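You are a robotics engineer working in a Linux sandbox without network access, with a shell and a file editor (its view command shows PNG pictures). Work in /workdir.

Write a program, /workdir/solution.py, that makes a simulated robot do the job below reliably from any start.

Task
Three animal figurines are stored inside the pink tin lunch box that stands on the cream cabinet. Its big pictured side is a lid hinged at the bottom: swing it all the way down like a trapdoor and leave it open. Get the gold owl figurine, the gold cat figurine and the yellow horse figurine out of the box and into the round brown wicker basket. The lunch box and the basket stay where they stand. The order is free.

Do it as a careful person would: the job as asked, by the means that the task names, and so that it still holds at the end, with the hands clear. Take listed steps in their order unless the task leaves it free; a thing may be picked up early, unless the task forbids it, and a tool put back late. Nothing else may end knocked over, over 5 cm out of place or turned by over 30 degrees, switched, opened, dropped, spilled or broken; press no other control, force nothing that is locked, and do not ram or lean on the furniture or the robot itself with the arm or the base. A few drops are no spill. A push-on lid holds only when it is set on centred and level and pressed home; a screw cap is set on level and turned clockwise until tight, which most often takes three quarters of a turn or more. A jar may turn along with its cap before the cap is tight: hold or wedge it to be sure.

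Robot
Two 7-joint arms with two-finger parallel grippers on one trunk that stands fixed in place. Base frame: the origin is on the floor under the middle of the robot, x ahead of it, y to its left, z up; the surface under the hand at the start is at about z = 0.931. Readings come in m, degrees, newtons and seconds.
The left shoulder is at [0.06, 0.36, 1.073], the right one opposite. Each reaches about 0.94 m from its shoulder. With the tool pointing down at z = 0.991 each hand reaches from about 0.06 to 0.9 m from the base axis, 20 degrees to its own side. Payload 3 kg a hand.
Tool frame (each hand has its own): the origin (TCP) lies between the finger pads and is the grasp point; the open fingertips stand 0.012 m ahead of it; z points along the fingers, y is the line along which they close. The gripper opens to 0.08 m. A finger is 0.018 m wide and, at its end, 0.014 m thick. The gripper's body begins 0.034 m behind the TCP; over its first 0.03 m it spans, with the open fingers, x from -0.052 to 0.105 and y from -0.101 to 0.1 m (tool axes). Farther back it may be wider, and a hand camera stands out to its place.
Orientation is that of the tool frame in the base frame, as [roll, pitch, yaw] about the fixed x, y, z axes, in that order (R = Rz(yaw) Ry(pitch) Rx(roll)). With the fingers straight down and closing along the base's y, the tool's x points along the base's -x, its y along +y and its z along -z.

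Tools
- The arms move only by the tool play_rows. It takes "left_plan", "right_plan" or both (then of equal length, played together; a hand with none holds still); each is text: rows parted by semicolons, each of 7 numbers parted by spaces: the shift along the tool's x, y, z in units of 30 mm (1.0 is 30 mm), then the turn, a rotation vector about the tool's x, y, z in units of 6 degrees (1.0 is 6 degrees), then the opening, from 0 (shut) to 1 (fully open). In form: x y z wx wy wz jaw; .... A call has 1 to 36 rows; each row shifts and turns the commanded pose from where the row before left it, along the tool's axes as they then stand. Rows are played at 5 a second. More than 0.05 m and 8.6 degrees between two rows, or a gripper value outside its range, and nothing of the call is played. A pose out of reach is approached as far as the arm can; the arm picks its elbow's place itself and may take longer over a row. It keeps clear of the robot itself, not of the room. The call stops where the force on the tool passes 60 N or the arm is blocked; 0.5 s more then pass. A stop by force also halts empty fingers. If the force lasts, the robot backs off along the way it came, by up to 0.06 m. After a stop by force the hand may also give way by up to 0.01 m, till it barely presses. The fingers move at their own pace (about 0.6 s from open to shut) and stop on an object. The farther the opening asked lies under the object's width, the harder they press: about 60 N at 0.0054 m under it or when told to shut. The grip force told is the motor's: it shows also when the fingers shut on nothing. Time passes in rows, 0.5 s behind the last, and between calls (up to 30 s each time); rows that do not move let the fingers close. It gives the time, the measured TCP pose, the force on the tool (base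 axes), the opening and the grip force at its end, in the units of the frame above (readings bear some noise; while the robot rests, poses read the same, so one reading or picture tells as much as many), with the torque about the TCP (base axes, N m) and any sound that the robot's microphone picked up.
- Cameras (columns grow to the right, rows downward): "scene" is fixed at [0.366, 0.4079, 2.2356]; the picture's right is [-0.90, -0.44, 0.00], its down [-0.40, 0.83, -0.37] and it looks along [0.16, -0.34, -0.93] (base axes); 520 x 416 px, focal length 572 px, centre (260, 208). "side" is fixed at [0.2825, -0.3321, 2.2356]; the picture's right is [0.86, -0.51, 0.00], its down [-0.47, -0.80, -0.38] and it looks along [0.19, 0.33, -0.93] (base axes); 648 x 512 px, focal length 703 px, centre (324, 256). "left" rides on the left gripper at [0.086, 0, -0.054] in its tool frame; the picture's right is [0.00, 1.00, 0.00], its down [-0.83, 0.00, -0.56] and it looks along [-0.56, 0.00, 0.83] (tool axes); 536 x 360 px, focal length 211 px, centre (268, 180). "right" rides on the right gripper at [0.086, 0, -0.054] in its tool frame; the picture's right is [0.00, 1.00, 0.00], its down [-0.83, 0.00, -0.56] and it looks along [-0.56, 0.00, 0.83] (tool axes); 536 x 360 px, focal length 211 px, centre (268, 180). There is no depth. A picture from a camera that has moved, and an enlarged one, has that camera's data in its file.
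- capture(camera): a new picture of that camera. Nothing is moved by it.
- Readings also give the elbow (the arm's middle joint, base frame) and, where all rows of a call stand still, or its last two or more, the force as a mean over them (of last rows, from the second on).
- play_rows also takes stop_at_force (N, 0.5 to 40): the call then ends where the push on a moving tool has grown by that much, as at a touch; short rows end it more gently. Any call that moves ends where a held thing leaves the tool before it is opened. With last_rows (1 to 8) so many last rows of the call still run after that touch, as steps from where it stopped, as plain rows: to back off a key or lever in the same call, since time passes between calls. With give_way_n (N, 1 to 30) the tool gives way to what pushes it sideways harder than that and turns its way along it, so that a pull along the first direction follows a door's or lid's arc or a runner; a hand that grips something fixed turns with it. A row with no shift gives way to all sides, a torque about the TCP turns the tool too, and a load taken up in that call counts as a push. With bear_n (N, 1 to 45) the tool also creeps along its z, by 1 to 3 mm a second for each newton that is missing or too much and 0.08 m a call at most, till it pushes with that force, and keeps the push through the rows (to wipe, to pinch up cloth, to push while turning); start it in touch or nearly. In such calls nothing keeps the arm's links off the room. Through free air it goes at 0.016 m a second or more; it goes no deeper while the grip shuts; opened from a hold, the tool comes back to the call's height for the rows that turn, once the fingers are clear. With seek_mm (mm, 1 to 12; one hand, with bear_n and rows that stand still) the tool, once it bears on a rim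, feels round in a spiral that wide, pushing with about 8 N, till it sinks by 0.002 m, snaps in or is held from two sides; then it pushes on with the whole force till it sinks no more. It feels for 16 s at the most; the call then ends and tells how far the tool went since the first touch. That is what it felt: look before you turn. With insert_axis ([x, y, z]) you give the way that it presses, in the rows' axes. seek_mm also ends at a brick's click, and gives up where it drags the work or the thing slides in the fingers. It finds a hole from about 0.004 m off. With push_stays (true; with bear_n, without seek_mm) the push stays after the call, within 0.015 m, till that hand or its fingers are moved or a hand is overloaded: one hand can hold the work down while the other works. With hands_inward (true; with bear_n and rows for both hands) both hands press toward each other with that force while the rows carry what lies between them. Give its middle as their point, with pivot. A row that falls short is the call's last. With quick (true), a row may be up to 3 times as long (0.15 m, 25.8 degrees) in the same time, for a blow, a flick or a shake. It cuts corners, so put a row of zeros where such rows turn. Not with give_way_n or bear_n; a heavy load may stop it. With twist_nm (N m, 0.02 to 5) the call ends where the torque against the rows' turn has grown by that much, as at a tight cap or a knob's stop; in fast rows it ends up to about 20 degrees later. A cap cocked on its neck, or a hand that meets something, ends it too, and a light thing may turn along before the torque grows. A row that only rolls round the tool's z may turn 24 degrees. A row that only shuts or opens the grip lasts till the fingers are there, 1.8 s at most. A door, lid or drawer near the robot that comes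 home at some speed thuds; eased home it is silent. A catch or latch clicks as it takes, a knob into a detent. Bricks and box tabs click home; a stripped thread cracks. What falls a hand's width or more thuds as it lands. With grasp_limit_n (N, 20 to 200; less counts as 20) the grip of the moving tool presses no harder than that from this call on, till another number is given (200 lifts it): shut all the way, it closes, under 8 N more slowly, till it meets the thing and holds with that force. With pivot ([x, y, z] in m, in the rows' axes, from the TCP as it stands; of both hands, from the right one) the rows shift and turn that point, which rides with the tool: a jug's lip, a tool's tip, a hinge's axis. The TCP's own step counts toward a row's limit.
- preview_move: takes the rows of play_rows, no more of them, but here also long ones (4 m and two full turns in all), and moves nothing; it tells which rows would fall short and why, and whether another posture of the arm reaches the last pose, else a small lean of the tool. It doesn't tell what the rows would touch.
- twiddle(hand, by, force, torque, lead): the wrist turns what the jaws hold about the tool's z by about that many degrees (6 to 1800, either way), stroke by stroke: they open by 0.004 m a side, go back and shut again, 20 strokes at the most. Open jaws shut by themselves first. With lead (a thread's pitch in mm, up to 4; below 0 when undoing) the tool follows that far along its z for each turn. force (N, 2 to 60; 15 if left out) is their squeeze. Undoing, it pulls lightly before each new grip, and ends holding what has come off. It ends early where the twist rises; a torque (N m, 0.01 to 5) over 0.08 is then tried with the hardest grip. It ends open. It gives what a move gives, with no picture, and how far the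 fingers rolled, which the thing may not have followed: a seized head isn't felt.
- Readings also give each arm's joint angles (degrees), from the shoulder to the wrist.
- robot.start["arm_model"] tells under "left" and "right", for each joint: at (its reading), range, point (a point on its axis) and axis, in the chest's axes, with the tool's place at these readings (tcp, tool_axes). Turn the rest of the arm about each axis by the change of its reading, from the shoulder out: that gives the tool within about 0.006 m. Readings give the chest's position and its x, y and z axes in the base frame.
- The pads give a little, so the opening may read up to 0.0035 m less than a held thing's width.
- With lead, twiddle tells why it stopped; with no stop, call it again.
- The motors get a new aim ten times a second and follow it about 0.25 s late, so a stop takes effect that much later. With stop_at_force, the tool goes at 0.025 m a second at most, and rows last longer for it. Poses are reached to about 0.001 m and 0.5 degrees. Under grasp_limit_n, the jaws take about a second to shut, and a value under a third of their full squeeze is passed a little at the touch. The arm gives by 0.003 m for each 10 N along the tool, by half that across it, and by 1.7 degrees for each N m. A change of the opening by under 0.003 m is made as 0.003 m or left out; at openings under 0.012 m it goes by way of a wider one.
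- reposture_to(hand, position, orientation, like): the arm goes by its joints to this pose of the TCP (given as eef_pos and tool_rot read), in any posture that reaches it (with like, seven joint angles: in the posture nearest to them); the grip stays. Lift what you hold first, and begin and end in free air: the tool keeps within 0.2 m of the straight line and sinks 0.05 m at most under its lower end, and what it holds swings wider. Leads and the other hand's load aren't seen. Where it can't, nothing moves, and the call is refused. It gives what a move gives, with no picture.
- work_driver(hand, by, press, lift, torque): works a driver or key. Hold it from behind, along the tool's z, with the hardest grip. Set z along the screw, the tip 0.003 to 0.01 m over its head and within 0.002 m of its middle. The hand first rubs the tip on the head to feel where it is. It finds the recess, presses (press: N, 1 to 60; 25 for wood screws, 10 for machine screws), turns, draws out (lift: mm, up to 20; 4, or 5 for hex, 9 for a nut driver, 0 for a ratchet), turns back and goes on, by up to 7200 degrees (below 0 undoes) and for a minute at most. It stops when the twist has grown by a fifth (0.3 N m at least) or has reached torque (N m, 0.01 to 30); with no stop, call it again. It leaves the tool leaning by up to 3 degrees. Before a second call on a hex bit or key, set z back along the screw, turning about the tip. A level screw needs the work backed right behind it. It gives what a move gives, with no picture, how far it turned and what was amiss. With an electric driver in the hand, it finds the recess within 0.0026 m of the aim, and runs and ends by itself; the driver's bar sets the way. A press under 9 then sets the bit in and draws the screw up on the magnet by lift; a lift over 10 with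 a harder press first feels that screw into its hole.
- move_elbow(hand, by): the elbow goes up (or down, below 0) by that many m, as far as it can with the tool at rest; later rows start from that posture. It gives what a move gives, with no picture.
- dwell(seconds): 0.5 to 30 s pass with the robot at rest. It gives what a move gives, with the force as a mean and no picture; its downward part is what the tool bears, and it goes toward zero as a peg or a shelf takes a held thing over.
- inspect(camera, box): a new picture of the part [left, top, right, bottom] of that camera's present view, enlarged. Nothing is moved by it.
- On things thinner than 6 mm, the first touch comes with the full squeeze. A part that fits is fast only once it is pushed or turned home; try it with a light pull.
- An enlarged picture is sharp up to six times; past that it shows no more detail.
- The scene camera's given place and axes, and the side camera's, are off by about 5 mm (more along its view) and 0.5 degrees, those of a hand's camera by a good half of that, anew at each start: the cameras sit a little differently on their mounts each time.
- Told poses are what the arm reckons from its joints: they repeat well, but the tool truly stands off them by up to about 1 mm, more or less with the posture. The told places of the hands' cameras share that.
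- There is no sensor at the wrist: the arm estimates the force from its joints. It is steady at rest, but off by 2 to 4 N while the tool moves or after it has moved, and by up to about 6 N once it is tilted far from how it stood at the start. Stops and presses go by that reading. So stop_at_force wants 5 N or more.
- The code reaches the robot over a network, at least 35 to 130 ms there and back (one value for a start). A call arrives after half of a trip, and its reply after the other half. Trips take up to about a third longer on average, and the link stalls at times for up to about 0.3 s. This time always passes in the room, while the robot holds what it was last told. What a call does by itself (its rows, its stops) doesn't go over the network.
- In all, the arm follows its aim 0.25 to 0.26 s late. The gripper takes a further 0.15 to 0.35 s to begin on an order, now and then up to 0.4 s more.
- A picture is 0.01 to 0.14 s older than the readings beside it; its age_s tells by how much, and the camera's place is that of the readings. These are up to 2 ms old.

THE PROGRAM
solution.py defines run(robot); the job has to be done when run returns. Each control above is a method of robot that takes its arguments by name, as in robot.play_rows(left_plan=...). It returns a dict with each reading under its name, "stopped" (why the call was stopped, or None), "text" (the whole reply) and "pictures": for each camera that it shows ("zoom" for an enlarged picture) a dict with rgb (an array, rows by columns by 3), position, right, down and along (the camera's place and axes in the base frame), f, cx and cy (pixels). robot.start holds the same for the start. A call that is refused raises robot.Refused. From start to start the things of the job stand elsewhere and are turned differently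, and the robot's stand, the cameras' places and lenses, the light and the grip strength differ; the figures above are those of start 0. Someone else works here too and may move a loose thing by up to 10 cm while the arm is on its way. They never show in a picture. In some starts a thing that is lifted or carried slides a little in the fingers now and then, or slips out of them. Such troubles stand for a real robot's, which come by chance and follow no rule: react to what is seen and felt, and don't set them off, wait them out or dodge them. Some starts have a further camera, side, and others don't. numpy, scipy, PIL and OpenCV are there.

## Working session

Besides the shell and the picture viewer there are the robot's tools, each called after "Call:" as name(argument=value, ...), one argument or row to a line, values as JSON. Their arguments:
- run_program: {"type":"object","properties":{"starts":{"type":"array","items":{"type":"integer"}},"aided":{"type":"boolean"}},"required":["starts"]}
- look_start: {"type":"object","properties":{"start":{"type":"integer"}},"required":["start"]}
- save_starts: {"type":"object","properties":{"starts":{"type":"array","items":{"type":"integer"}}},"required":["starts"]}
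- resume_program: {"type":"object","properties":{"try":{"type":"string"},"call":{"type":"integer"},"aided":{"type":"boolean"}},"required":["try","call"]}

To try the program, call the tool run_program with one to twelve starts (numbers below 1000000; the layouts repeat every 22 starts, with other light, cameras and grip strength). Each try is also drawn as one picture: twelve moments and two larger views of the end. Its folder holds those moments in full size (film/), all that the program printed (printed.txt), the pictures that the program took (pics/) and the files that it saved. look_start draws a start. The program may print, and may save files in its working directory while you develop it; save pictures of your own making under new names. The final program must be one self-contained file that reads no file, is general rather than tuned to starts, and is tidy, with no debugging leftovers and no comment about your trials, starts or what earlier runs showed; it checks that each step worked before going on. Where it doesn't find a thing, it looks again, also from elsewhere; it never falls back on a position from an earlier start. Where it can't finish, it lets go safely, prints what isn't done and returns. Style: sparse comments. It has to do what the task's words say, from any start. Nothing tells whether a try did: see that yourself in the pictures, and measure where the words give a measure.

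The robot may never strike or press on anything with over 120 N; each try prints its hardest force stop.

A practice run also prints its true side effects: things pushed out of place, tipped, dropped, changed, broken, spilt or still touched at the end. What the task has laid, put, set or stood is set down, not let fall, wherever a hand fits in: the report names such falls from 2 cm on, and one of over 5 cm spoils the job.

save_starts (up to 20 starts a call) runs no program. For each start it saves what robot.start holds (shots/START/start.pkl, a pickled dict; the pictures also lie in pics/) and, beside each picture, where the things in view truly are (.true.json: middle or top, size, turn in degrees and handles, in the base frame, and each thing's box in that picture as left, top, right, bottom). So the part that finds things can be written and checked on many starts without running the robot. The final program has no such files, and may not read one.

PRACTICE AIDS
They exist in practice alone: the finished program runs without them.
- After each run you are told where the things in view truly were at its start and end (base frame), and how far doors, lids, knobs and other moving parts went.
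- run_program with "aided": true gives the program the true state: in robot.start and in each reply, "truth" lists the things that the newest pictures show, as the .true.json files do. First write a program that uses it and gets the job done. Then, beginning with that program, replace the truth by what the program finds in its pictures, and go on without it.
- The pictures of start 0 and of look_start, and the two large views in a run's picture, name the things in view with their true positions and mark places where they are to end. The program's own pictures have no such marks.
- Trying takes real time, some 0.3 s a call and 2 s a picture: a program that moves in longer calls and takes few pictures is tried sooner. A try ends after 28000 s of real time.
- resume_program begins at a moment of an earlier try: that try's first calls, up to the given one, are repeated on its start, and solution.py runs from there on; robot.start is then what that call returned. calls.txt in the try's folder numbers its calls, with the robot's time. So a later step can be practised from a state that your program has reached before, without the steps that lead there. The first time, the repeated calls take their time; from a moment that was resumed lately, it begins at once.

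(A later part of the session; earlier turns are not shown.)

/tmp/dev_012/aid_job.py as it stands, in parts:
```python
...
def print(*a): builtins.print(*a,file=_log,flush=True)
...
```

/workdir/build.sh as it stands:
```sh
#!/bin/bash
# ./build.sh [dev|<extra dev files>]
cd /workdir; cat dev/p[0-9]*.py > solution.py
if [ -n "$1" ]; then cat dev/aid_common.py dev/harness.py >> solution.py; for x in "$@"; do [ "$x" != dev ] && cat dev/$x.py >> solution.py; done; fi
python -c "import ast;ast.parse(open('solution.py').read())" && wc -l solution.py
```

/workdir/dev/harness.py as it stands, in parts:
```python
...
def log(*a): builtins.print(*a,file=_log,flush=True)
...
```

```bash
cd /workdir && ./build.sh && cmp solution.py bak/solution_039.py && grep -c "HARNESS\|truth\|open(" solution.py; grep -n "open(" solution.py; tail -n 8 solution.py
```

```text
2120 solution.py
3
1926:    def lid_is_open(self):
2076:        return ["lid"] * (not self.lid_is_open()) + [name for name in SHAPES if not self.in_basket(name)]
2092:                elif self.lid_is_open():

def run(robot):
    job = Job(robot)
    try:
        job.work()
    except Trouble as why:
        print(f"Giving up: {why}.")
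    job.finish()
```

Call:
run_program(
  starts=[156,157,158,159,160,161,162,163,164,165,166,167],
)

```text
start 156: the program ran to its end; ended at 409 s after 280 calls; force stops 0; side effects: none; picture: runs/041_start156/film.png
truly, at the start (base frame, m): lunch box lid middle [0.581, 0.17, 1.016], turned to 7.0 degrees (shut 0.0, open 90.0); owl figurine middle [0.612, 0.237, 0.97], turned -86.0 degrees; wicker basket middle [0.551, -0.086, 0.975], turned -165.0 degrees; horse figurine middle [0.625, 0.173, 0.966], turned -86.0 degrees; cat figurine middle [0.622, 0.108, 0.973], turned -86.0 degrees; paperback book middle [0.527, 0.52, 1.058], turned 4.0 degrees; lunch box middle [0.638, 0.174, 1.029], turned -86.0 degrees; paperback book middle [0.53, 0.543, 1.058], turned 4.0 degrees; paperback book middle [0.527, 0.566, 1.058], turned 4.0 degrees; paperback book middle [0.519, 0.589, 1.058], turned 4.0 degrees; paperback book middle [0.521, 0.614, 1.058], turned 4.0 degrees; paperback book middle [0.517, 0.637, 1.058], turned 4.0 degrees; paperback book middle [0.518, 0.662, 1.058], turned 4.0 degrees
truly, at the end (base frame, m): lunch box lid middle [0.506, 0.164, 0.932], turned to 88.2 degrees (shut 0.0, open 90.0); owl figurine middle [0.521, -0.071, 0.972], turned -65.0 degrees; wicker basket middle [0.552, -0.083, 0.975], turned -165.0 degrees; horse figurine middle [0.563, -0.114, 0.968], turned -82.0 degrees; cat figurine middle [0.577, -0.064, 0.975], turned -87.0 degrees; paperback book middle [0.527, 0.52, 1.058], turned 4.0 degrees; paperback book middle [0.53, 0.543, 1.058], turned 4.0 degrees; paperback book middle [0.527, 0.566, 1.058], turned 4.0 degrees; paperback book middle [0.519, 0.589, 1.058], turned 4.0 degrees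; paperback book middle [0.521, 0.614, 1.058], turned 4.0 degrees; paperback book middle [0.517, 0.637, 1.058], turned 4.0 degrees; paperback book middle [0.518, 0.662, 1.058], turned 4.0 degrees; paperback book middle [0.518, 0.686, 1.058], turned 4.0 degrees
truly, parts that move: lunch box lid turns from 0 (shut) to 90 (open) degrees: 7 at the start, 7 to 88.2 on the way, 88.2 at the end

start 157: the program ran to its end; ended at 461 s after 309 calls; force stops 0; side effects: none; picture: runs/041_start157/film.png
truly, at the start (base frame, m): lunch box lid middle [0.623, 0.225, 1.031], turned to 7.2 degrees (shut 0.0, open 90.0); owl figurine middle [0.658, 0.29, 0.982], turned -90.0 degrees; wicker basket middle [0.823, -0.026, 0.986], turned -151.0 degrees; horse figurine middle [0.658, 0.225, 0.978], turned -90.0 degrees; cat figurine middle [0.659, 0.16, 0.985], turned -90.0 degrees; paperback book middle [0.542, 0.577, 1.071], turned 0.0 degrees; paperback book middle [0.546, 0.6, 1.071], turned 0.0 degrees; paperback book middle [0.545, 0.624, 1.071], turned 0.0 degrees; paperback book middle [0.539, 0.647, 1.071], turned 0.0 degrees; paperback book middle [0.542, 0.672, 1.071], turned 0.0 degrees; paperback book middle [0.54, 0.695, 1.071], turned 0.0 degrees; lunch box middle [0.68, 0.225, 1.045], turned -90.0 degrees; paperback book middle [0.542, 0.72, 1.071], turned 0.0 degrees; paperback book middle [0.544, 0.743, 1.071], turned 0.0 degrees
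truly, at the end (base frame, m): lunch box lid middle [0.546, 0.223, 0.946], turned to 88.2 degrees (shut 0.0, open 90.0); owl figurine middle [0.853, -0.031, 0.984], turned -46.0 degrees; wicker basket middle [0.821, -0.026, 0.986], turned -149.0 degrees; horse figurine middle [0.801, 0.0, 0.954], turned 163.0 degrees; cat figurine middle [0.814, -0.058, 0.987], turned -63.0 degrees; paperback book middle [0.542, 0.577, 1.071], turned 0.0 degrees; paperback book middle [0.546, 0.6, 1.071], turned 0.0 degrees; paperback book middle [0.545, 0.624, 1.071], turned 0.0 degrees; paperback book middle [0.539, 0.647, 1.071], turned 0.0 degrees; paperback book middle [0.542, 0.672, 1.071], turned 0.0 degrees; paperback book middle [0.54, 0.695, 1.071], turned 0.0 degrees; paperback book middle [0.542, 0.72, 1.071], turned 0.0 degrees
truly, parts that move: lunch box lid turns from 0 (shut) to 90 (open) degrees: 7.2 at the start, 7.2 to 88.2 on the way, 88.2 at the end

start 158: the program ran to its end; ended at 443 s after 297 calls; force stops 0; side effects: none; picture: runs/041_start158/film.png
truly, at the start (base frame, m): lunch box lid middle [0.767, 0.038, 1.017], turned to 7.0 degrees (shut 0.0, open 90.0); owl figurine middle [0.808, 0.1, 0.971], turned -94.0 degrees; wicker basket middle [0.761, -0.239, 0.972], turned -166.0 degrees; horse figurine middle [0.811, 0.035, 0.967], turned -94.0 degrees; cat figurine middle [0.799, -0.029, 0.974], turned -94.0 degrees; paperback book middle [0.608, 0.463, 1.052], turned -4.0 degrees; paperback book middle [0.614, 0.486, 1.052], turned -4.0 degrees; paperback book middle [0.615, 0.509, 1.052], turned -4.0 degrees; paperback book middle [0.611, 0.533, 1.052], turned -4.0 degrees; paperback book middle [0.616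, 0.557, 1.052], turned -4.0 degrees; paperback book middle [0.616, 0.581, 1.052], turned -4.0 degrees; lunch box middle [0.824, 0.034, 1.03], turned -94.0 degrees
truly, at the end (base frame, m): lunch box lid middle [0.691, 0.044, 0.932], turned to 88.2 degrees (shut 0.0, open 90.0); owl figurine middle [0.788, -0.219, 0.973], turned -91.0 degrees; wicker basket middle [0.761, -0.239, 0.972], turned -166.0 degrees; horse figurine middle [0.771, -0.267, 0.969], turned -93.0 degrees; cat figurine middle [0.731, -0.229, 0.976], turned -94.0 degrees; paperback book middle [0.608, 0.463, 1.052], turned -4.0 degrees; paperback book middle [0.614, 0.486, 1.052], turned -4.0 degrees; paperback book middle [0.615, 0.509, 1.052], turned -4.0 degrees; paperback book middle [0.611, 0.533, 1.052], turned -4.0 degrees; paperback book middle [0.616, 0.557, 1.052], turned -4.0 degrees; paperback book middle [0.616, 0.581, 1.052], turned -4.0 degrees; paperback book middle [0.62, 0.605, 1.052], turned -4.0 degrees
truly, parts that move: lunch box lid turns from 0 (shut) to 90 (open) degrees: 7 at the start, 7 to 88.2 on the way, 88.2 at the end

start 159: the program ran to its end; ended at 467 s after 320 calls; force stops 0; side effects: none; picture: runs/041_start159/film.png
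truly, at the start (base frame, m): lunch box lid middle [0.537, 0.092, 1.018], turned to 7.0 degrees (shut 0.0, open 90.0); owl figurine middle [0.575, 0.154, 0.975], turned -94.0 degrees; wicker basket middle [0.602, -0.223, 0.978], turned 134.0 degrees; horse figurine middle [0.578, 0.089, 0.971], turned -94.0 degrees; cat figurine middle [0.567, 0.024, 0.978], turned -94.0 degrees; lunch box middle [0.591, 0.088, 1.03], turned -94.0 degrees; paperback book middle [0.525, 0.447, 1.063], turned -4.0 degrees; paperback book middle [0.532, 0.469, 1.063], turned -4.0 degrees; paperback book middle [0.532, 0.493, 1.063], turned -4.0 degrees; paperback book middle [0.528, 0.516, 1.063], turned -4.0 degrees; paperback book middle [0.533, 0.541, 1.063], turned -4.0 degrees; paperback book middle [0.533, 0.564, 1.063], turned -4.0 degrees
truly, at the end (base frame, m): lunch box lid middle [0.475, 0.105, 0.937], turned to 88.2 degrees (shut 0.0, open 90.0); owl figurine middle [0.581, -0.228, 0.953], turned -2.0 degrees; wicker basket middle [0.602, -0.223, 0.978], turned 134.0 degrees; horse figurine middle [0.614, -0.194, 0.973], turned -95.0 degrees; cat figurine middle [0.629, -0.247, 0.98], turned -91.0 degrees; paperback book middle [0.525, 0.447, 1.063], turned -4.0 degrees; paperback book middle [0.532, 0.469, 1.063], turned -4.0 degrees; paperback book middle [0.532, 0.493, 1.063], turned -4.0 degrees; paperback book middle [0.528, 0.516, 1.063], turned -4.0 degrees; paperback book middle [0.533, 0.541, 1.063], turned -4.0 degrees; paperback book middle [0.533, 0.564, 1.063], turned -4.0 degrees; paperback book middle [0.538, 0.589, 1.063], turned -4.0 degrees; paperback book middle [0.541, 0.612, 1.063], turned -4.0 degrees
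truly, parts that move: lunch box lid turns from 0 (shut) to 90 (open) degrees: 7 at the start, 7 to 89.2 on the way, 88.2 at the end

start 160: the program ran to its end; ended at 1004 s after 641 calls; force stops 0; side effects: figure on the floor; picture: runs/041_start160/film.png
truly, at the start (base frame, m): lunch box lid middle [0.592, 0.112, 1.015], turned to 7.0 degrees (shut 0.0, open 90.0); owl figurine middle [0.631, 0.175, 0.97], turned -94.0 degrees; wicker basket middle [0.491, -0.219, 0.975], turned 17.0 degrees; horse figurine middle [0.635, 0.109, 0.966], turned -94.0 degrees; cat figurine middle [0.623, 0.045, 0.973], turned -94.0 degrees; paperback book middle [0.591, 0.466, 1.057], turned -4.0 degrees; lunch box middle [0.648, 0.109, 1.028], turned -94.0 degrees; paperback book middle [0.597, 0.489, 1.057], turned -4.0 degrees; paperback book middle [0.597, 0.512, 1.057], turned -4.0 degrees; paperback book middle [0.593, 0.535, 1.057], turned -4.0 degrees; paperback book middle [0.598, 0.56, 1.057], turned -4.0 degrees; paperback book middle [0.597, 0.583, 1.057], turned -4.0 degrees; paperback book middle [0.601, 0.608, 1.057], turned -4.0 degrees
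truly, at the end (base frame, m): lunch box lid middle [0.517, 0.116, 0.932], turned to 88.2 degrees (shut 0.0, open 90.0); owl figurine middle [0.477, -0.194, 0.972], turned -93.0 degrees; wicker basket middle [0.491, -0.221, 0.975], turned 17.0 degrees; horse figurine middle [0.277, 0.159, 0.006], turned -82.0 degrees; cat figurine middle [0.475, -0.242, 0.975], turned -91.0 degrees; paperback book middle [0.591, 0.466, 1.057], turned -4.0 degrees; compact disc case middle [0.617, 0.541, 1.276], turned -95.0 degrees; compact disc case middle [0.617, 0.541, 1.287], turned -91.0 degrees; compact disc case middle [0.617, 0.541, 1.298], turned -95.0 degrees; compact disc case middle [0.617, 0.541, 1.309], turned -97.0 degrees; paperback book middle [0.597, 0.489, 1.057], turned -4.0 degrees; paperback book middle [0.597, 0.512, 1.057], turned -4.0 degrees; paperback book middle [0.593, 0.535, 1.057], turned -4.0 degrees; paperback book middle [0.598, 0.56, 1.057], turned -4.0 degrees; paperback book middle [0.597, 0.583, 1.057], turned -4.0 degrees; paperback book middle [0.601, 0.608, 1.057], turned -4.0 degrees
truly, parts that move: lunch box lid turns from 0 (shut) to 90 (open) degrees: 7 at the start, 7 to 88.2 on the way, 88.2 at the end

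start 161: the program ran to its end; ended at 503 s after 303 calls; force stops 0; side effects: none; picture: runs/041_start161/film.png
truly, at the start (base frame, m): lunch box lid middle [0.835, 0.092, 1.012], turned to 7.0 degrees (shut 0.0, open 90.0); owl figurine middle [0.874, 0.154, 0.965], turned -94.0 degrees; wicker basket middle [0.81, -0.243, 0.97], turned 4.0 degrees; horse figurine middle [0.877, 0.089, 0.962], turned -94.0 degrees; cat figurine middle [0.864, 0.025, 0.968], turned -94.0 degrees; paperback book middle [0.621, 0.461, 1.052], turned -4.0 degrees; paperback book middle [0.627, 0.484, 1.052], turned -4.0 degrees; paperback book middle [0.627, 0.507, 1.052], turned -4.0 degrees; paperback book middle [0.623, 0.531, 1.052], turned -4.0 degrees
truly, at the end (base frame, m): lunch box lid middle [0.76, 0.097, 0.929], turned to 88.2 degrees (shut 0.0, open 90.0); owl figurine middle [0.797, -0.235, 0.946], turned 64.0 degrees; wicker basket middle [0.81, -0.243, 0.97], turned 4.0 degrees; horse figurine middle [0.827, -0.277, 0.963], turned -111.0 degrees; cat figurine middle [0.824, -0.21, 0.97], turned -101.0 degrees; paperback book middle [0.621, 0.461, 1.052], turned -4.0 degrees; paperback book middle [0.627, 0.484, 1.052], turned -4.0 degrees; paperback book middle [0.627, 0.507, 1.052], turned -4.0 degrees; paperback book middle [0.623, 0.531, 1.052], turned -4.0 degrees; paperback book middle [0.628, 0.556, 1.052], turned -4.0 degrees; paperback book middle [0.628, 0.579, 1.052], turned -4.0 degrees
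truly, parts that move: lunch box lid turns from 0 (shut) to 90 (open) degrees: 7 at the start, 7 to 88.2 on the way, 88.2 at the end

start 162: the program ran to its end; ended at 364 s after 255 calls; force stops 0; side effects: none; picture: runs/041_start162/film.png
truly, at the start (base frame, m): lunch box lid middle [0.706, 0.277, 1.018], turned to 7.0 degrees (shut 0.0, open 90.0); owl figurine middle [0.735, 0.344, 0.972], turned -86.0 degrees; wicker basket middle [0.849, -0.07, 0.975], turned -46.0 degrees; horse figurine middle [0.748, 0.28, 0.968], turned -86.0 degrees; cat figurine middle [0.745, 0.214, 0.975], turned -86.0 degrees; paperback book middle [0.492, 0.55, 1.057], turned 4.0 degrees; paperback book middle [0.495, 0.574, 1.057], turned 4.0 degrees; paperback book middle [0.492, 0.597, 1.057], turned 4.0 degrees; paperback book middle [0.485, 0.619, 1.057], turned 4.0 degrees; paperback book middle [0.486, 0.645, 1.057], turned 4.0 degrees; paperback book middle [0.483, 0.668, 1.057], turned 4.0 degrees
truly, at the end (base frame, m): lunch box lid middle [0.631, 0.271, 0.935], turned to 88.2 degrees (shut 0.0, open 90.0); owl figurine middle [0.851, -0.039, 0.973], turned -49.0 degrees; wicker basket middle [0.848, -0.071, 0.975], turned -47.0 degrees; horse figurine middle [0.808, -0.07, 0.97], turned -87.0 degrees; cat figurine middle [0.848, -0.096, 0.977], turned -93.0 degrees; paperback book middle [0.492, 0.55, 1.057], turned 4.0 degrees; paperback book middle [0.495, 0.574, 1.057], turned 4.0 degrees; paperback book middle [0.492, 0.597, 1.057], turned 4.0 degrees; paperback book middle [0.485, 0.619, 1.057], turned 4.0 degrees; paperback book middle [0.486, 0.645, 1.057], turned 4.0 degrees; paperback book middle [0.483, 0.668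, 1.057], turned 4.0 degrees; paperback book middle [0.483, 0.693, 1.057], turned 4.0 degrees; paperback book middle [0.483, 0.716, 1.057], turned 4.0 degrees
truly, parts that move: lunch box lid turns from 0 (shut) to 90 (open) degrees: 7 at the start, 7 to 88.2 on the way, 88.2 at the end

start 163: the program ran to its end; ended at 337 s after 218 calls; force stops 0; side effects: none; picture: runs/041_start163/film.png
truly, at the start (base frame, m): lunch box lid middle [0.713, 0.105, 1.017], turned to 7.0 degrees (shut 0.0, open 90.0); owl figurine middle [0.749, 0.169, 0.973], turned -92.0 degrees; wicker basket middle [0.691, -0.188, 0.978], turned 18.0 degrees; horse figurine middle [0.754, 0.104, 0.97], turned -92.0 degrees; cat figurine middle [0.746, 0.039, 0.977], turned -92.0 degrees; paperback book middle [0.571, 0.463, 1.062], turned -2.0 degrees; paperback book middle [0.576, 0.486, 1.062], turned -2.0 degrees; paperback book middle [0.576, 0.51, 1.062], turned -2.0 degrees; paperback book middle [0.571, 0.533, 1.062], turned -2.0 degrees
truly, at the end (base frame, m): lunch box lid middle [0.639, 0.108, 0.935], turned to 88.2 degrees (shut 0.0, open 90.0); owl figurine middle [0.657, -0.2, 0.976], turned -112.0 degrees; wicker basket middle [0.691, -0.188, 0.978], turned 18.0 degrees; horse figurine middle [0.703, -0.161, 0.972], turned -94.0 degrees; cat figurine middle [0.705, -0.218, 0.979], turned -98.0 degrees; paperback book middle [0.571, 0.463, 1.062], turned -2.0 degrees; paperback book middle [0.576, 0.486, 1.062], turned -2.0 degrees; paperback book middle [0.576, 0.51, 1.062], turned -2.0 degrees; paperback book middle [0.571, 0.533, 1.062], turned -2.0 degrees; paperback book middle [0.575, 0.558, 1.062], turned -2.0 degrees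; paperback book middle [0.574, 0.581, 1.062], turned -2.0 degrees; paperback book middle [0.577, 0.606, 1.062], turned -2.0 degrees; paperback book middle [0.58, 0.629, 1.062], turned -2.0 degrees
truly, parts that move: lunch box lid turns from 0 (shut) to 90 (open) degrees: 7 at the start, 7 to 88.2 on the way, 88.2 at the end

start 164: the program ran to its end; ended at 456 s after 321 calls; force stops 0; side effects: none; picture: runs/041_start164/film.png
truly, at the start (base frame, m): lunch box lid middle [0.575, 0.214, 1.02], turned to 7.0 degrees (shut 0.0, open 90.0); owl figurine middle [0.605, 0.28, 0.977], turned -88.0 degrees; wicker basket middle [0.846, -0.091, 0.983], turned -147.0 degrees; horse figurine middle [0.615, 0.216, 0.974], turned -88.0 degrees; cat figurine middle [0.612, 0.151, 0.981], turned -88.0 degrees; paperback book middle [0.522, 0.565, 1.064], turned 2.0 degrees; paperback book middle [0.526, 0.589, 1.064], turned 2.0 degrees; paperback book middle [0.524, 0.612, 1.064], turned 2.0 degrees; lunch box middle [0.628, 0.216, 1.032], turned -88.0 degrees; paperback book middle [0.517, 0.635, 1.064], turned 2.0 degrees; paperback book middle [0.519, 0.66, 1.064], turned 2.0 degrees; paperback book middle [0.516, 0.683, 1.064], turned 2.0 degrees; paperback book middle [0.518, 0.708, 1.064], turned 2.0 degrees; paperback book middle [0.519, 0.731, 1.064], turned 2.0 degrees
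truly, at the end (base frame, m): lunch box lid middle [0.505, 0.21, 0.94], turned to 88.2 degrees (shut 0.0, open 90.0); owl figurine middle [0.846, -0.068, 0.96], turned -166.0 degrees; wicker basket middle [0.845, -0.091, 0.983], turned -147.0 degrees; horse figurine middle [0.805, -0.091, 0.976], turned -91.0 degrees; cat figurine middle [0.85, -0.131, 0.983], turned -105.0 degrees; paperback book middle [0.522, 0.565, 1.064], turned 2.0 degrees; paperback book middle [0.526, 0.589, 1.064], turned 2.0 degrees; paperback book middle [0.524, 0.612, 1.064], turned 2.0 degrees; paperback book middle [0.517, 0.635, 1.064], turned 2.0 degrees; paperback book middle [0.519, 0.66, 1.064], turned 2.0 degrees; paperback book middle [0.516, 0.683, 1.064], turned 2.0 degrees; paperback book middle [0.518, 0.708, 1.064], turned 2.0 degrees; paperback book middle [0.519, 0.731, 1.064], turned 2.0 degrees
truly, parts that move: lunch box lid turns from 0 (shut) to 90 (open) degrees: 7 at the start, 7 to 88.2 on the way, 88.2 at the end

start 165: the program ran to its end; ended at 421 s after 282 calls; force stops 0; side effects: none; picture: runs/041_start165/film.png
truly, at the start (base frame, m): lunch box lid middle [0.839, 0.192, 1.015], turned to 7.0 degrees (shut 0.0, open 90.0); owl figurine middle [0.876, 0.256, 0.969], turned -92.0 degrees; wicker basket middle [0.775, -0.11, 0.972], turned -139.0 degrees; horse figurine middle [0.882, 0.19, 0.965], turned -92.0 degrees; cat figurine middle [0.872, 0.126, 0.972], turned -92.0 degrees; paperback book middle [0.597, 0.575, 1.056], turned -2.0 degrees; paperback book middle [0.596, 0.598, 1.056], turned -2.0 degrees; paperback book middle [0.591, 0.621, 1.056], turned -2.0 degrees; paperback book middle [0.595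, 0.646, 1.056], turned -2.0 degrees
truly, at the end (base frame, m): lunch box lid middle [0.765, 0.194, 0.932], turned to 88.2 degrees (shut 0.0, open 90.0); owl figurine middle [0.78, -0.144, 0.971], turned -51.0 degrees; wicker basket middle [0.772, -0.109, 0.971], turned -139.0 degrees; horse figurine middle [0.784, -0.077, 0.967], turned -114.0 degrees; cat figurine middle [0.74, -0.106, 0.974], turned -143.0 degrees; paperback book middle [0.597, 0.575, 1.056], turned -2.0 degrees; paperback book middle [0.596, 0.598, 1.056], turned -2.0 degrees; paperback book middle [0.591, 0.621, 1.056], turned -2.0 degrees; paperback book middle [0.595, 0.646, 1.056], turned -2.0 degrees; paperback book middle [0.594, 0.669, 1.056], turned -2.0 degrees
truly, parts that move: lunch box lid turns from 0 (shut) to 90 (open) degrees: 7 at the start, 7 to 88.2 on the way, 88.2 at the end

start 166: the program ran to its end; ended at 360 s after 229 calls; force stops 0; side effects: none; picture: runs/041_start166/film.png
truly, at the start (base frame, m): lunch box lid middle [0.762, 0.084, 1.022], turned to 7.0 degrees (shut 0.0, open 90.0); owl figurine middle [0.801, 0.146, 0.976], turned -94.0 degrees; wicker basket middle [0.855, -0.146, 0.982], turned -13.0 degrees; horse figurine middle [0.805, 0.081, 0.972], turned -94.0 degrees; cat figurine middle [0.793, 0.017, 0.979], turned -94.0 degrees; paperback book middle [0.595, 0.482, 1.063], turned -4.0 degrees; paperback book middle [0.601, 0.505, 1.063], turned -4.0 degrees
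truly, at the end (base frame, m): lunch box lid middle [0.688, 0.088, 0.939], turned to 88.2 degrees (shut 0.0, open 90.0); owl figurine middle [0.876, -0.16, 0.978], turned -35.0 degrees; wicker basket middle [0.85, -0.147, 0.982], turned -13.0 degrees; horse figurine middle [0.829, -0.169, 0.974], turned -112.0 degrees; cat figurine middle [0.83, -0.12, 0.981], turned -54.0 degrees; paperback book middle [0.595, 0.482, 1.063], turned -4.0 degrees; paperback book middle [0.601, 0.505, 1.063], turned -4.0 degrees; paperback book middle [0.601, 0.528, 1.063], turned -4.0 degrees; paperback book middle [0.596, 0.551, 1.063], turned -4.0 degrees; paperback book middle [0.601, 0.576, 1.063], turned -4.0 degrees; paperback book middle [0.601, 0.599, 1.063], turned -4.0 degrees; paperback book middle [0.605, 0.624, 1.063], turned -4.0 degrees; paperback book middle [0.608, 0.647, 1.063], turned -4.0 degrees
truly, parts that move: lunch box lid turns from 0 (shut) to 90 (open) degrees: 7 at the start, 7 to 88.2 on the way, 88.2 at the end

start 167: the program ran to its end; ended at 294 s after 222 calls; force stops 0; side effects: none; picture: runs/041_start167/film.png
truly, at the start (base frame, m): lunch box lid middle [0.664, 0.254, 1.024], turned to 7.0 degrees (shut 0.0, open 90.0); owl figurine middle [0.691, 0.322, 0.979], turned -84.0 degrees; wicker basket middle [0.614, -0.055, 0.982], turned 62.0 degrees; horse figurine middle [0.706, 0.258, 0.976], turned -84.0 degrees; cat figurine middle [0.707, 0.193, 0.983], turned -84.0 degrees; paperback book middle [0.468, 0.587, 1.065], turned 6.0 degrees; paperback book middle [0.47, 0.61, 1.065], turned 6.0 degrees; paperback book middle [0.467, 0.633, 1.065], turned 6.0 degrees; paperback book middle [0.458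, 0.655, 1.065], turned 6.0 degrees
truly, at the end (base frame, m): lunch box lid middle [0.59, 0.245, 0.942], turned to 88.2 degrees (shut 0.0, open 90.0); owl figurine middle [0.604, -0.081, 0.981], turned -104.0 degrees; wicker basket middle [0.612, -0.051, 0.982], turned 61.0 degrees; horse figurine middle [0.635, -0.052, 0.977], turned -84.0 degrees; cat figurine middle [0.592, -0.023, 0.984], turned -86.0 degrees; paperback book middle [0.468, 0.587, 1.065], turned 6.0 degrees; paperback book middle [0.47, 0.61, 1.065], turned 6.0 degrees; paperback book middle [0.467, 0.633, 1.065], turned 6.0 degrees; paperback book middle [0.458, 0.655, 1.065], turned 6.0 degrees; paperback book middle [0.459, 0.681, 1.065], turned 6.0 degrees; paperback book middle [0.454, 0.703, 1.065], turned 6.0 degrees; paperback book middle [0.454, 0.729, 1.065], turned 6.0 degrees; paperback book middle [0.453, 0.752, 1.065], turned 6.0 degrees
truly, parts that move: lunch box lid turns from 0 (shut) to 90 (open) degrees: 7 at the start, 7 to 88.2 on the way, 88.2 at the end
```

View /workdir/runs/041_start160/film.png

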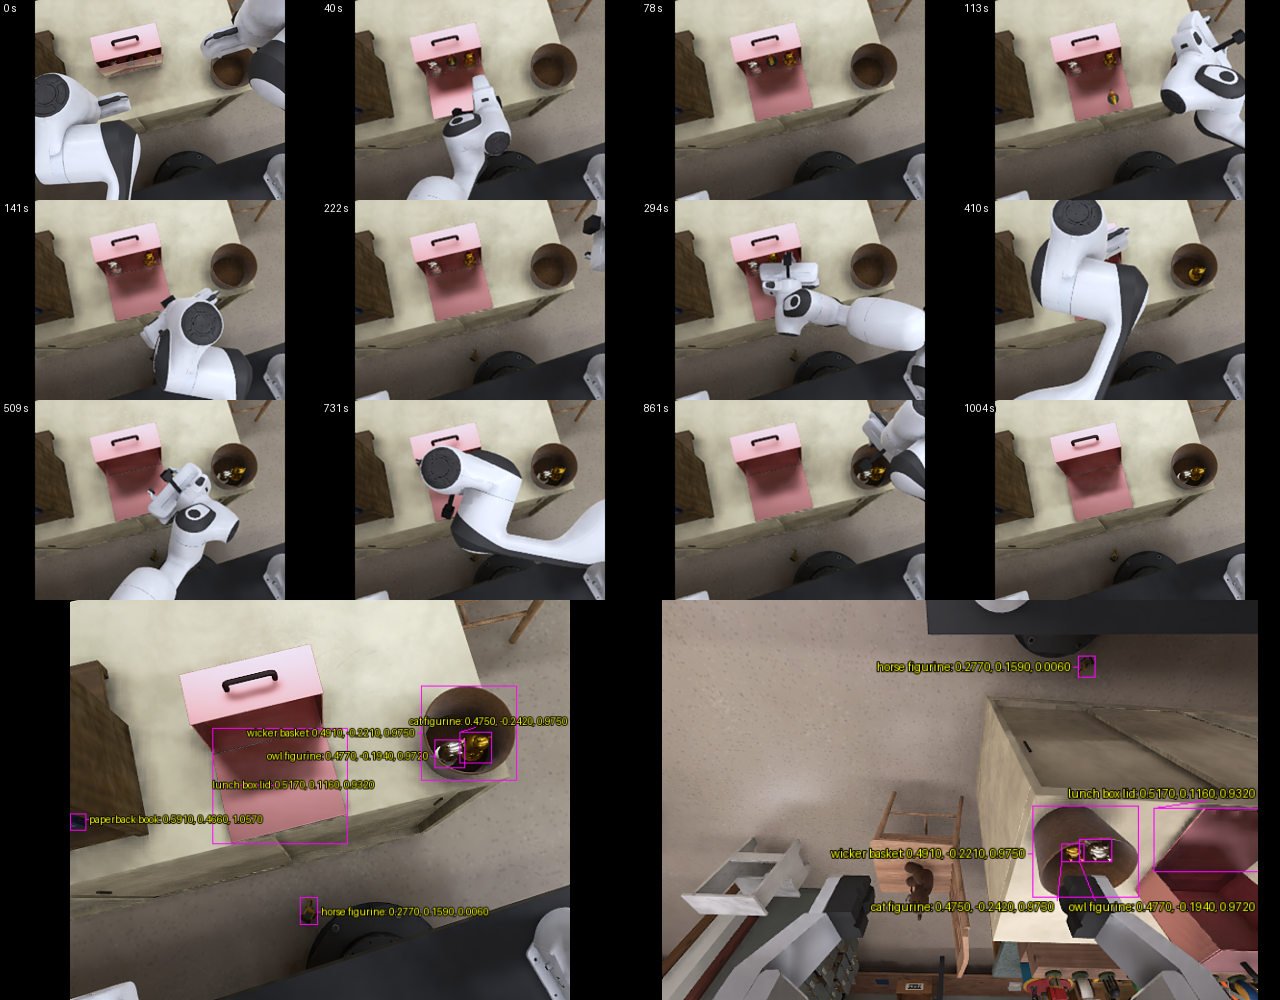

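```bash
cd /workdir/runs/041_start160 && cat printed.txt; ls pics | wc -l; ls pics | head -8; sed -n 1,3p calls.txt | cut -c1-200; grep -n -i "stop\|left the" calls.txt | cut -c1-220 | head -40
```

```text
530
000_left.json
000_left.png
000_right.json
000_right.png
000_scene.json
000_scene.png
000_side.json
000_side.png
1 1.4 s dwell
2 1.4 s inspect
3 1.5 s inspect
```

```bash
cd /workdir/runs/041_start160 && awk '$2>118 && $2<160' calls.txt | tr '\n' ';' | cut -c1-2500; echo; tail -n 45 calls.txt | tr '\n' ';'; echo; ls pics/*.png | sed -n '20,34p' | tr '\n' ' '; ls pics/*.png | tail -n 12 | tr '\n' ' '; ls film; ls
```

```text
74 118.9 s reposture_to;75 120.3 s reposture_to;76 121.4 s reposture_to;77 122.2 s play_rows;78 123.3 s dwell;79 123.4 s inspect;80 123.6 s inspect;81 123.7 s inspect;82 123.9 s inspect;83 126.0 s play_rows;84 127.1 s play_rows;85 129.5 s play_rows;86 131.6 s play_rows;87 133.1 s play_rows;88 134.2 s dwell;89 135.8 s play_rows;90 137.8 s play_rows;91 139.9 s play_rows;92 141.5 s reposture_to;93 142.7 s dwell;94 142.7 s inspect;95 142.8 s inspect;96 144.3 s reposture_to;97 145.7 s reposture_to;98 147.2 s reposture_to;99 148.4 s dwell;100 148.4 s inspect;101 148.5 s inspect;102 159.3 s reposture_to;

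597 938.9 s reposture_to;598 940.1 s dwell;599 940.1 s inspect;600 940.2 s inspect;601 941.8 s reposture_to;602 943.3 s reposture_to;603 945.1 s reposture_to;604 946.2 s dwell;605 946.3 s inspect;606 946.4 s inspect;607 946.5 s inspect;608 946.6 s inspect;609 956.9 s reposture_to;610 958.6 s reposture_to;611 959.8 s dwell;612 959.9 s inspect;613 959.9 s inspect;614 961.6 s reposture_to;615 963.1 s reposture_to;616 964.2 s dwell;617 964.3 s inspect;618 964.4 s inspect;619 964.5 s inspect;620 964.5 s inspect;621 966.7 s inspect;622 966.8 s inspect;623 977.1 s reposture_to;624 978.3 s dwell;625 978.4 s inspect;626 978.4 s inspect;627 980.1 s reposture_to;628 981.7 s reposture_to;629 983.1 s reposture_to;630 984.5 s reposture_to;631 985.7 s dwell;632 985.8 s inspect;633 985.8 s inspect;634 985.9 s inspect;635 986.0 s inspect;636 986.2 s inspect;637 986.3 s inspect;638 998.6 s reposture_to;639 1001.0 s reposture_to;640 1002.7 s reposture_to;641 1004.3 s reposture_to;
pics/062_zoom.png pics/063_zoom.png pics/064_zoom.png pics/065_zoom.png pics/066_zoom.png pics/067_zoom.png pics/084_zoom.png pics/085_zoom.png pics/096_zoom.png pics/097_zoom.png pics/098_zoom.png pics/099_zoom.png pics/114_zoom.png pics/115_zoom.png pics/120_zoom.png pics/669_zoom.png pics/670_zoom.png pics/671_zoom.png pics/673_zoom.png pics/676_zoom.png pics/677_zoom.png pics/683_zoom.png pics/684_zoom.png pics/685_zoom.png pics/686_zoom.png pics/687_zoom.png pics/688_zoom.png 00_0s.png
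01_40s.png
02_78s.png
03_113s.png
04_141s.png
05_222s.png
06_294s.png
07_410s.png
08_509s.png
09_731s.png
10_861s.png
11_1004s.png
calls.txt
film
film.png
pics
printed.txt
solution.py
```

```bash
cd /workdir && sed -n '/^class Basket/,$p' dev/p3_room.py; cat dev/x_resume.py
```

```text
class Basket:
    foot: np.ndarray
    radius: float
    height: float
    TAPER, FLOOR, WALL = 0.81, 0.005, 0.004

    def covers(self, points, share=1.0):
        return norm((points - self.foot)[..., :2]) < share * self.radius

    def holds(self, figure):
        return self.covers(figure.middle, 0.8) and figure.middle[2] < self.foot[2] + self.height

    def distance(self, points):
        local = points - self.foot
        flat = np.stack([norm(local[..., :2]), local[..., 2]], -1)
        half = self.WALL / 2
        base = np.array([self.TAPER * self.radius - half, 0])
        wall = np.array([self.radius - half, self.height - half]) - base
        share = np.clip((flat - base) @ wall / (wall @ wall), 0, 1)
        return norm(flat - base - share[..., None] * wall) - half

    def changed(self, by):
        return Basket(self.foot + (*by[:2], 0), self.radius + by[2], self.height + by[3])

    def outline(self, eye):
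        """The outer edge of the far rim, the inner edge of the near one, and the wall's outline."""
        top, away = self.foot + self.height * UP, eye - self.foot
        level = self.radius * (self.TAPER + (1 - self.TAPER) * away[2] / self.height)
        grazing = np.degrees(np.arccos(min(level / norm(away[:2]), 1)))
        bearing = np.degrees(np.arctan2(away[1], away[0]))
        rings = [ring_strokes(top, self.radius, 48), ring_strokes(top, self.radius - self.WALL, 48),
                 ring_strokes(self.foot, self.TAPER * self.radius, 48)]
        near = np.abs((np.arange(48) * 7.5 - bearing + 180) % 360 - 180) < grazing
        sides = [line_strokes(self.foot + self.TAPER * self.radius * side, top + self.radius * side, 6)
                 for side in heading(bearing + np.array([-grazing, grazing]))]
        return np.vstack(rings + sides), np.concatenate([~near, near, near, np.full(12, grazing > 25)])


@dataclass
class Room:
    """What the arms have to keep clear of. The shelf fills x > 0, y > 0 of its frame."""
    table: float
    box: Box = None
    basket: Basket = None
    shelf: np.ndarray = None
    figures: dict = field(default_factory=dict)
    top: np.ndarray = None  # a frame on the cabinet's top
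    edges: tuple = None  # its front, back and right edge in that frame
    with_lid: bool = True
    SHELF_HEIGHT = 0.68

    def without(self, name):
        return replace(self, figures={key: figure for key, figure in self.figures.items() if key != name})

    def with_thing(self, thing):
        if isinstance(thing, Figure):
            return self.without(thing.name)
        return replace(self, box=thing) if isinstance(thing, Box) else replace(self, basket=None)

    def move_box(self, box):
        """Figurines go along with a clear shift; a slight one is taken as a better measurement."""
        for name, figure in self.figures.items():
            if self.box.inland(figure.middle) > 0 and norm(box.frame[:3, 3] - self.box.frame[:3, 3]) > 0.012:
                self.figures[name] = replace(figure, frame=box.frame @ np.linalg.inv(self.box.frame) @ figure.frame)
        self.box, self.table = box, box.frame[2, 3] - Box.HINGE

    def move_basket(self, basket):
        for name, figure in self.figures.items():
            if self.basket.holds(figure):
                self.figures[name] = figure.shifted(basket.foot - self.basket.foot)
        self.basket = basket

    def shelf_distance(self, points):
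        if self.shelf is None:
            return np.full(points.shape[:-1], np.inf)
        return block_distance(to_local(self.shelf, points), (0, 0, -3), (3, 3, 3))

    def distance(self, points, floors=True):
        flat = points.reshape(-1, 3)
        gap = self.shelf_distance(flat)
        if floors:
            gap = np.minimum(gap, flat[:, 2] - self.table)
        things = [(f.middle, 0.15, lambda p, balls=f.balls(): balls_distance(p, balls)) for f in self.figures.values()]
        if self.box:
            things.append((self.box.frame[:3, 3], 0.36, self.box.distance))
            if self.with_lid and floors:
                things.append((self.box.frame[:3, 3], 0.34, self.box.lid_distance))
        if self.basket:
            things.append((self.basket.foot, 0.26, self.basket.distance))
        for middle, reach, distance in things:
            near = norm(flat - middle) < reach
            gap[near] = np.minimum(gap[near], distance(flat[near]))
        return gap.reshape(points.shape[:-1])

    def level(self, points):
        """Height of what a thing at each of the points would rest on."""
        x = to_local(self.box.frame, points)[..., 0]
        on_tin = np.where(x > 0, 0.002, Box.HINGE + 0.001 - x * np.cos(np.radians(self.box.angle)))
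        return self.table + np.where(self.basket.covers(points), Basket.FLOOR, on_tin * (self.box.inland(points) > 0))

    def inland(self, points):
        """How far the points lie inside the edges of the cabinet's top, or of the open lid."""
        x, y, _ = np.moveaxis(to_local(self.top, points), -1, 0)
        front, back, right = self.edges
        return np.maximum(np.minimum.reduce([x - front, back - x, y - right]), self.box.inland(points))

    def shows(self, eye, points):
        """Which of the points aren't hidden from the eye."""
        way, gone, lines = unit(eye - points), np.full(len(points), 0.005), np.linspace(points, eye, 30)[1:]
        free = ((self.shelf_distance(lines) > 0) | (lines[..., 2] > self.table + self.SHELF_HEIGHT)).all(0)
        things = replace(self, table=-1.0, shelf=None)
        for _ in range(24):
            gap = things.distance(points + np.minimum(gone, norm(eye - points))[:, None] * way)
            free &= gap > 0.0004
            gone += np.maximum(gap, 0.0025)
        return free

    def clearance(self, tools, balls, floors=True):
        return (self.distance(to_world(tools, balls[:, :3]), floors) - balls[:, 3]).min(-1)


ARM_MODEL={'left': {'at': [8.44, -29.64, 6.65, 113.34, 3.19, 95.95, 14.52], 'range': [[-164.0, 164.0], [-99.0, 99.0], [-164.0, 164.0], [6.0, 174.0], [-164.0, 164.0], [-33.0, 179.0], [-209.0, 119.0]], 'point': [[0.06, 0.36, 0.0], [0.06, 0.36, 0.0], [-0.0946, 0.3829, 0.2747], [-0.0255, 0.363, 0.3152], [0.3343, 0.2645, 0.438], [0.3343, 0.2645, 0.438], [0.4198, 0.2425, 0.3313]], 'axis': [[0.0, 0.0, -1.0], [0.1467, 0.9892, 0.0], [0.4892, -0.0726, -0.8692], [0.2453, 0.9678, 0.0573], [-0.9623, 0.2502, -0.1066], [0.2515, 0.9679, 0.0019], [-0.0034, -0.0011, 1.0]], 'slides': [False, False, False, False, False, False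, False], 'tcp': [0.4202, 0.2426, 0.2313], 'tool_axes': [[-1.0, 0.0007, -0.0034], [0.0007, 1.0, 0.0011], [0.0034, 0.0011, -1.0]]}, 'right': {'at': [18.11, -3.52, 4.62, 84.02, 0.29, 99.48, 22.82], 'range': [[-164.0, 164.0], [-99.0, 99.0], [-164.0, 164.0], [6.0, 174.0], [-164.0, 164.0], [-33.0, 179.0], [-209.0, 119.0]], 'point': [[0.06, -0.36, 0.0], [0.06, -0.36, 0.0], [0.0416, -0.366, 0.3154], [0.1175, -0.3342, 0.3204], [0.4541, -0.1925, 0.4651], [0.4541, -0.1925, 0.4651], [0.5352, -0.1584, 0.3581]], 'axis': [[0.0, 0.0, 1.0], [-0.3108, 0.9505, 0.0], [-0.0583, -0.0191, 0.9981], [-0.3862, 0.9224, -0.0049], [0.9095, 0.3817, 0.1648], [-0.387, 0.9221, 0.0001], [0.0, 0.0001, -1.0]], 'slides': [False, False, False, False, False, False, False], 'tcp': [0.5352, -0.1584, 0.2581], 'tool_axes': [[-1.0, 0.0009, 0.0], [0.0009, 1.0, 0.0001], [0.0, 0.0001, -1.0]]}}
CHEST={'chest position': [-0.0001, -0.0002, 1.0728], 'chest axes': [[1.0, -0.0003, 0.0], [0.0003, 1.0, 0.0], [0.0, 0.0, 1.0]]}

class Resumed:
    def __init__(s,robot):
        s._r=robot; s.start={'arm_model':ARM_MODEL,**CHEST,**robot.start}; s.start['pictures']={}
        for c in CAMERAS:
            try: r=robot.capture(camera=c)
            except robot.Refused: continue
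            absorb(r); pics=s.start['pictures']; s.start.update(r); s.start['pictures']={**pics,c:r['pictures'][c]}
    def __getattr__(s,n): return getattr(s._r,n)
def resumed_job(robot):
    job=Job(Resumed(robot)); room=job.room; job.rig.ncalls=0
    box=true_box(T); b=T['wicker basket']; z=b['foot_top_z'][0]; k=int(np.argmin(norm(PIV_TRUE-box.frame[:2,3])))
    room.table,room.box,room.basket=z,box,Basket(np.array([*b['centre'][:2],z]),b['size'][0]/2,b['size'][2])
    room.shelf=box.frame@pose(np.array([*SHELF_TRUE[k],0])); room.top=shifted(box.frame,-0.005*UP); room.edges=(SHELF_TRUE[k][0]-0.045,SHELF_TRUE[k][0]+0.495,SHELF_TRUE[k][1]-0.665)
    for n in SHAPES:
        t=T.get(n+' figurine'); f=t and true_fig(n,t)
        if f and room.basket.holds(f): room.figures[n]=f
        else: job.watch.missing[n]=Figure(n,pose(box.point(0.03,0,0)))
    return job
def run(robot):
    try:
        job=resumed_job(robot)
        try: experiment(job)
        except Trouble as why: print('gave up',why)
        job.finish()
    except BaseException: log(traceback.format_exc()); raise
    finally: pickle.dump(DATA,open('data.pkl','wb')); builtins.print('events:',EVENTS,'cpu %.0f'%time.process_time())
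def experiment(job): job.work()
def where(job,name,hand):
    [job.rig.call('capture',camera=c) for c in ([hand] if hand in HANDS else [min(HANDS,key=job.rig.parked)])]; b=true_box(T); t=T[name+' figurine']
    return 'box %s %s at %s yaw %s tilt %s'%(b.frame[:2,3],name,(to_local(b.frame,np.array(t['centre']))*1000).round(),t['yaw'],t['tilt'])
```

```bash
cd /workdir && cat > /tmp/drops.py <<'EOF'
import glob,re,numpy as np
R=[]
for f in sorted(glob.glob('runs/*/log.txt')):
    L=open(f).read().split('\n')
    for i,l in enumerate(L):
        m=re.match(r'carry (\w+) TROUBLE.*held thing left',l)
        if not m: continue
        n=m.group(1); src=None; dst=None
        for l2 in L[i+1:]:
            if l2.startswith('plan_transfer'): break
            e=re.match(r'examine \(array\(\[(.*?)\]\), 0.19\)',l2)
            if e and src is None: src=np.array([float(x) for x in e.group(1).split(',')])
            g=re.match(r'find_figure +\S+ (\S+) %s (?:at|lying\? est) \[(.*?)\] up (\S+)'%n,l2)
            if g and float(g.group(1))>0.45: dst=np.array([float(x) for x in g.group(2).split()]); up=float(g.group(3))
        if src is not None and dst is not None: R.append((n,src[2]-0.975,np.hypot(*(dst-src)[:2]),up,f))
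for n in('horse','cat','owl'):
    r=[x for x in R if x[0]==n]; print(n,len(r)); print('  high',sorted(int(x[2]*1000) for x in r if x[1]>0.045)); print('  low',sorted(int(x[2]*1000) for x in r if x[1]<=0.045))
EOF
python /tmp/drops.py; cat dev/t2.py; sed -n 1,40p dev/aid_common.py | cut -c1-260; grep -n "LID\b.*=\|HINGE.*=" dev/p3_room.py | head -3
```

```text
horse 9
  high [22, 28, 54, 65, 77, 99, 110]
  low [29, 45]
cat 16
  high [2, 5, 16, 21, 40, 48, 83, 88, 91, 101, 102, 108, 115, 121]
  low [38, 44]
owl 20
  high [5, 5, 6, 7, 20, 37, 41, 54, 59, 67, 68, 83, 86, 97, 97, 103, 141, 159]
  low [2, 27]
from util import *
import time
def desc(t,room,f):
    if t is None: return 'NONE !!!!!!!!'
    z=room.box.frame[:3,:3].T@t.grasp[:3,:3]; P=to_local(t.grasp,to_world(f.frame,f.scale*np.array([g.point for g in f.shape.grips]))); g=norm(P).argmin()
    return '%s c%.1f t%.0f y%.0f g%d%+.0f palm%.0f play%.0f fall%.0f'%(t.hand[0],t.cost,np.degrees(np.arccos(-z[2,2]))*np.sign(z[2,0]),np.degrees(np.arctan(-z[0,1]/z[1,1])),g,P[g,2]*1000,room.without(f.name).clearance(t.grasp,PALM)*1000,(t.opening-t.width)*500,t.fall*1000)
for k in eval(sys.argv[1]):
    rig=rig_at(load_start(k)); room=true_room(load_truth(k)); room.box.angle=88.2; s=f'{k}'
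    for h in HANDS: rig.state[h+'_joint angles']=PARKED
    for n in SHAPES:
        s+=' || '+n[0]
        for _ in range(2):
            f=room.figures[n]
            try: t=plan_transfer(rig,room,f,False)
            except Trouble: s+=' NONE!!!'; del room.figures[n]; break
            s+=' '+(desc(t,room,f) if not t.basket else '| c%.1f f%.0f'%(t.cost,t.fall*1000))
            room.figures[n]=replace(f,frame=t.goal@np.linalg.inv(t.grasp)@f.frame)
    print(s.replace(' fall0',''),flush=True)
SHELF_TRUE={0:(-.292,.178),1:(-.228,.25),2:(-.128,.25),3:(-.179,.249),4:(-.286,.31),5:(-.134,.251),6:(-.124,.25),7:(-.336,.25),8:(-.291,.185),9:(-.252,.25),10:(-.137,.249),11:(-.357,.248),12:(-.285,.286),13:(-.258,.249),14:(-.287,.221),15:(-.131,.25),16:(-.185
PIV_TRUE=np.array([[0.733,0.187],[0.706,0.132],[0.592,0.171],[0.634,0.225],[0.778,0.037],[0.548,0.091],[0.603,0.111],[0.845,0.091],[0.716,0.277],[0.723,0.105],[0.585,0.215],[0.85,0.191],[0.773,0.083],[0.675,0.255],[0.778,0.08],[0.628,0.129],[0.663,0.125],[0.78
def true_fig(n,t):
    sc=t['size'][2]/{'owl':0.084,'cat':0.0905,'horse':0.0765}[n]
    R=turn(UP,t['yaw']-90.0)
    p=np.array(t['centre']); p[2]=t['foot_top_z'][0]
    if n=='horse': p-=R[:,0]*0.008*sc
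    return Figure(n,pose(p,R),sc)
def true_box(T):
    l=T['lunch box lid']; p=np.array(l['pivot']); ax=np.array(l['axis'])
    return Box(aim(p,UP,np.cross(UP,ax)),(T['lunch box']['foot_top_z'][1]-T['lunch box']['foot_top_z'][0])/0.2055 if 'lunch box' in T else 1.0,l['now'])
def true_room(T):
    box=true_box(T); b=T['wicker basket']; z=b['foot_top_z'][0]
    k=int(np.argmin(norm(PIV_TRUE-box.frame[:2,3])))
    return Room(z,box,Basket(np.array([*b['centre'][:2],z]),b['size'][0]/2,b['size'][2]),box.frame@pose(np.array([*SHELF_TRUE[k],0])),
                {n:true_fig(n,T[n+' figurine']) for n in SHAPES},shifted(box.frame,-0.005*UP),(SHELF_TRUE[k][0]-0.045,SHELF_TRUE[k][0]+0.495,SHELF_TRUE[k][1]-0.665))
143:    HALF, FRONT, BACK, TOP, LID, WALL, HINGE = 0.1065, 0.0032, 0.0873, 0.1706, 0.1706, 0.0013, 0.005
```

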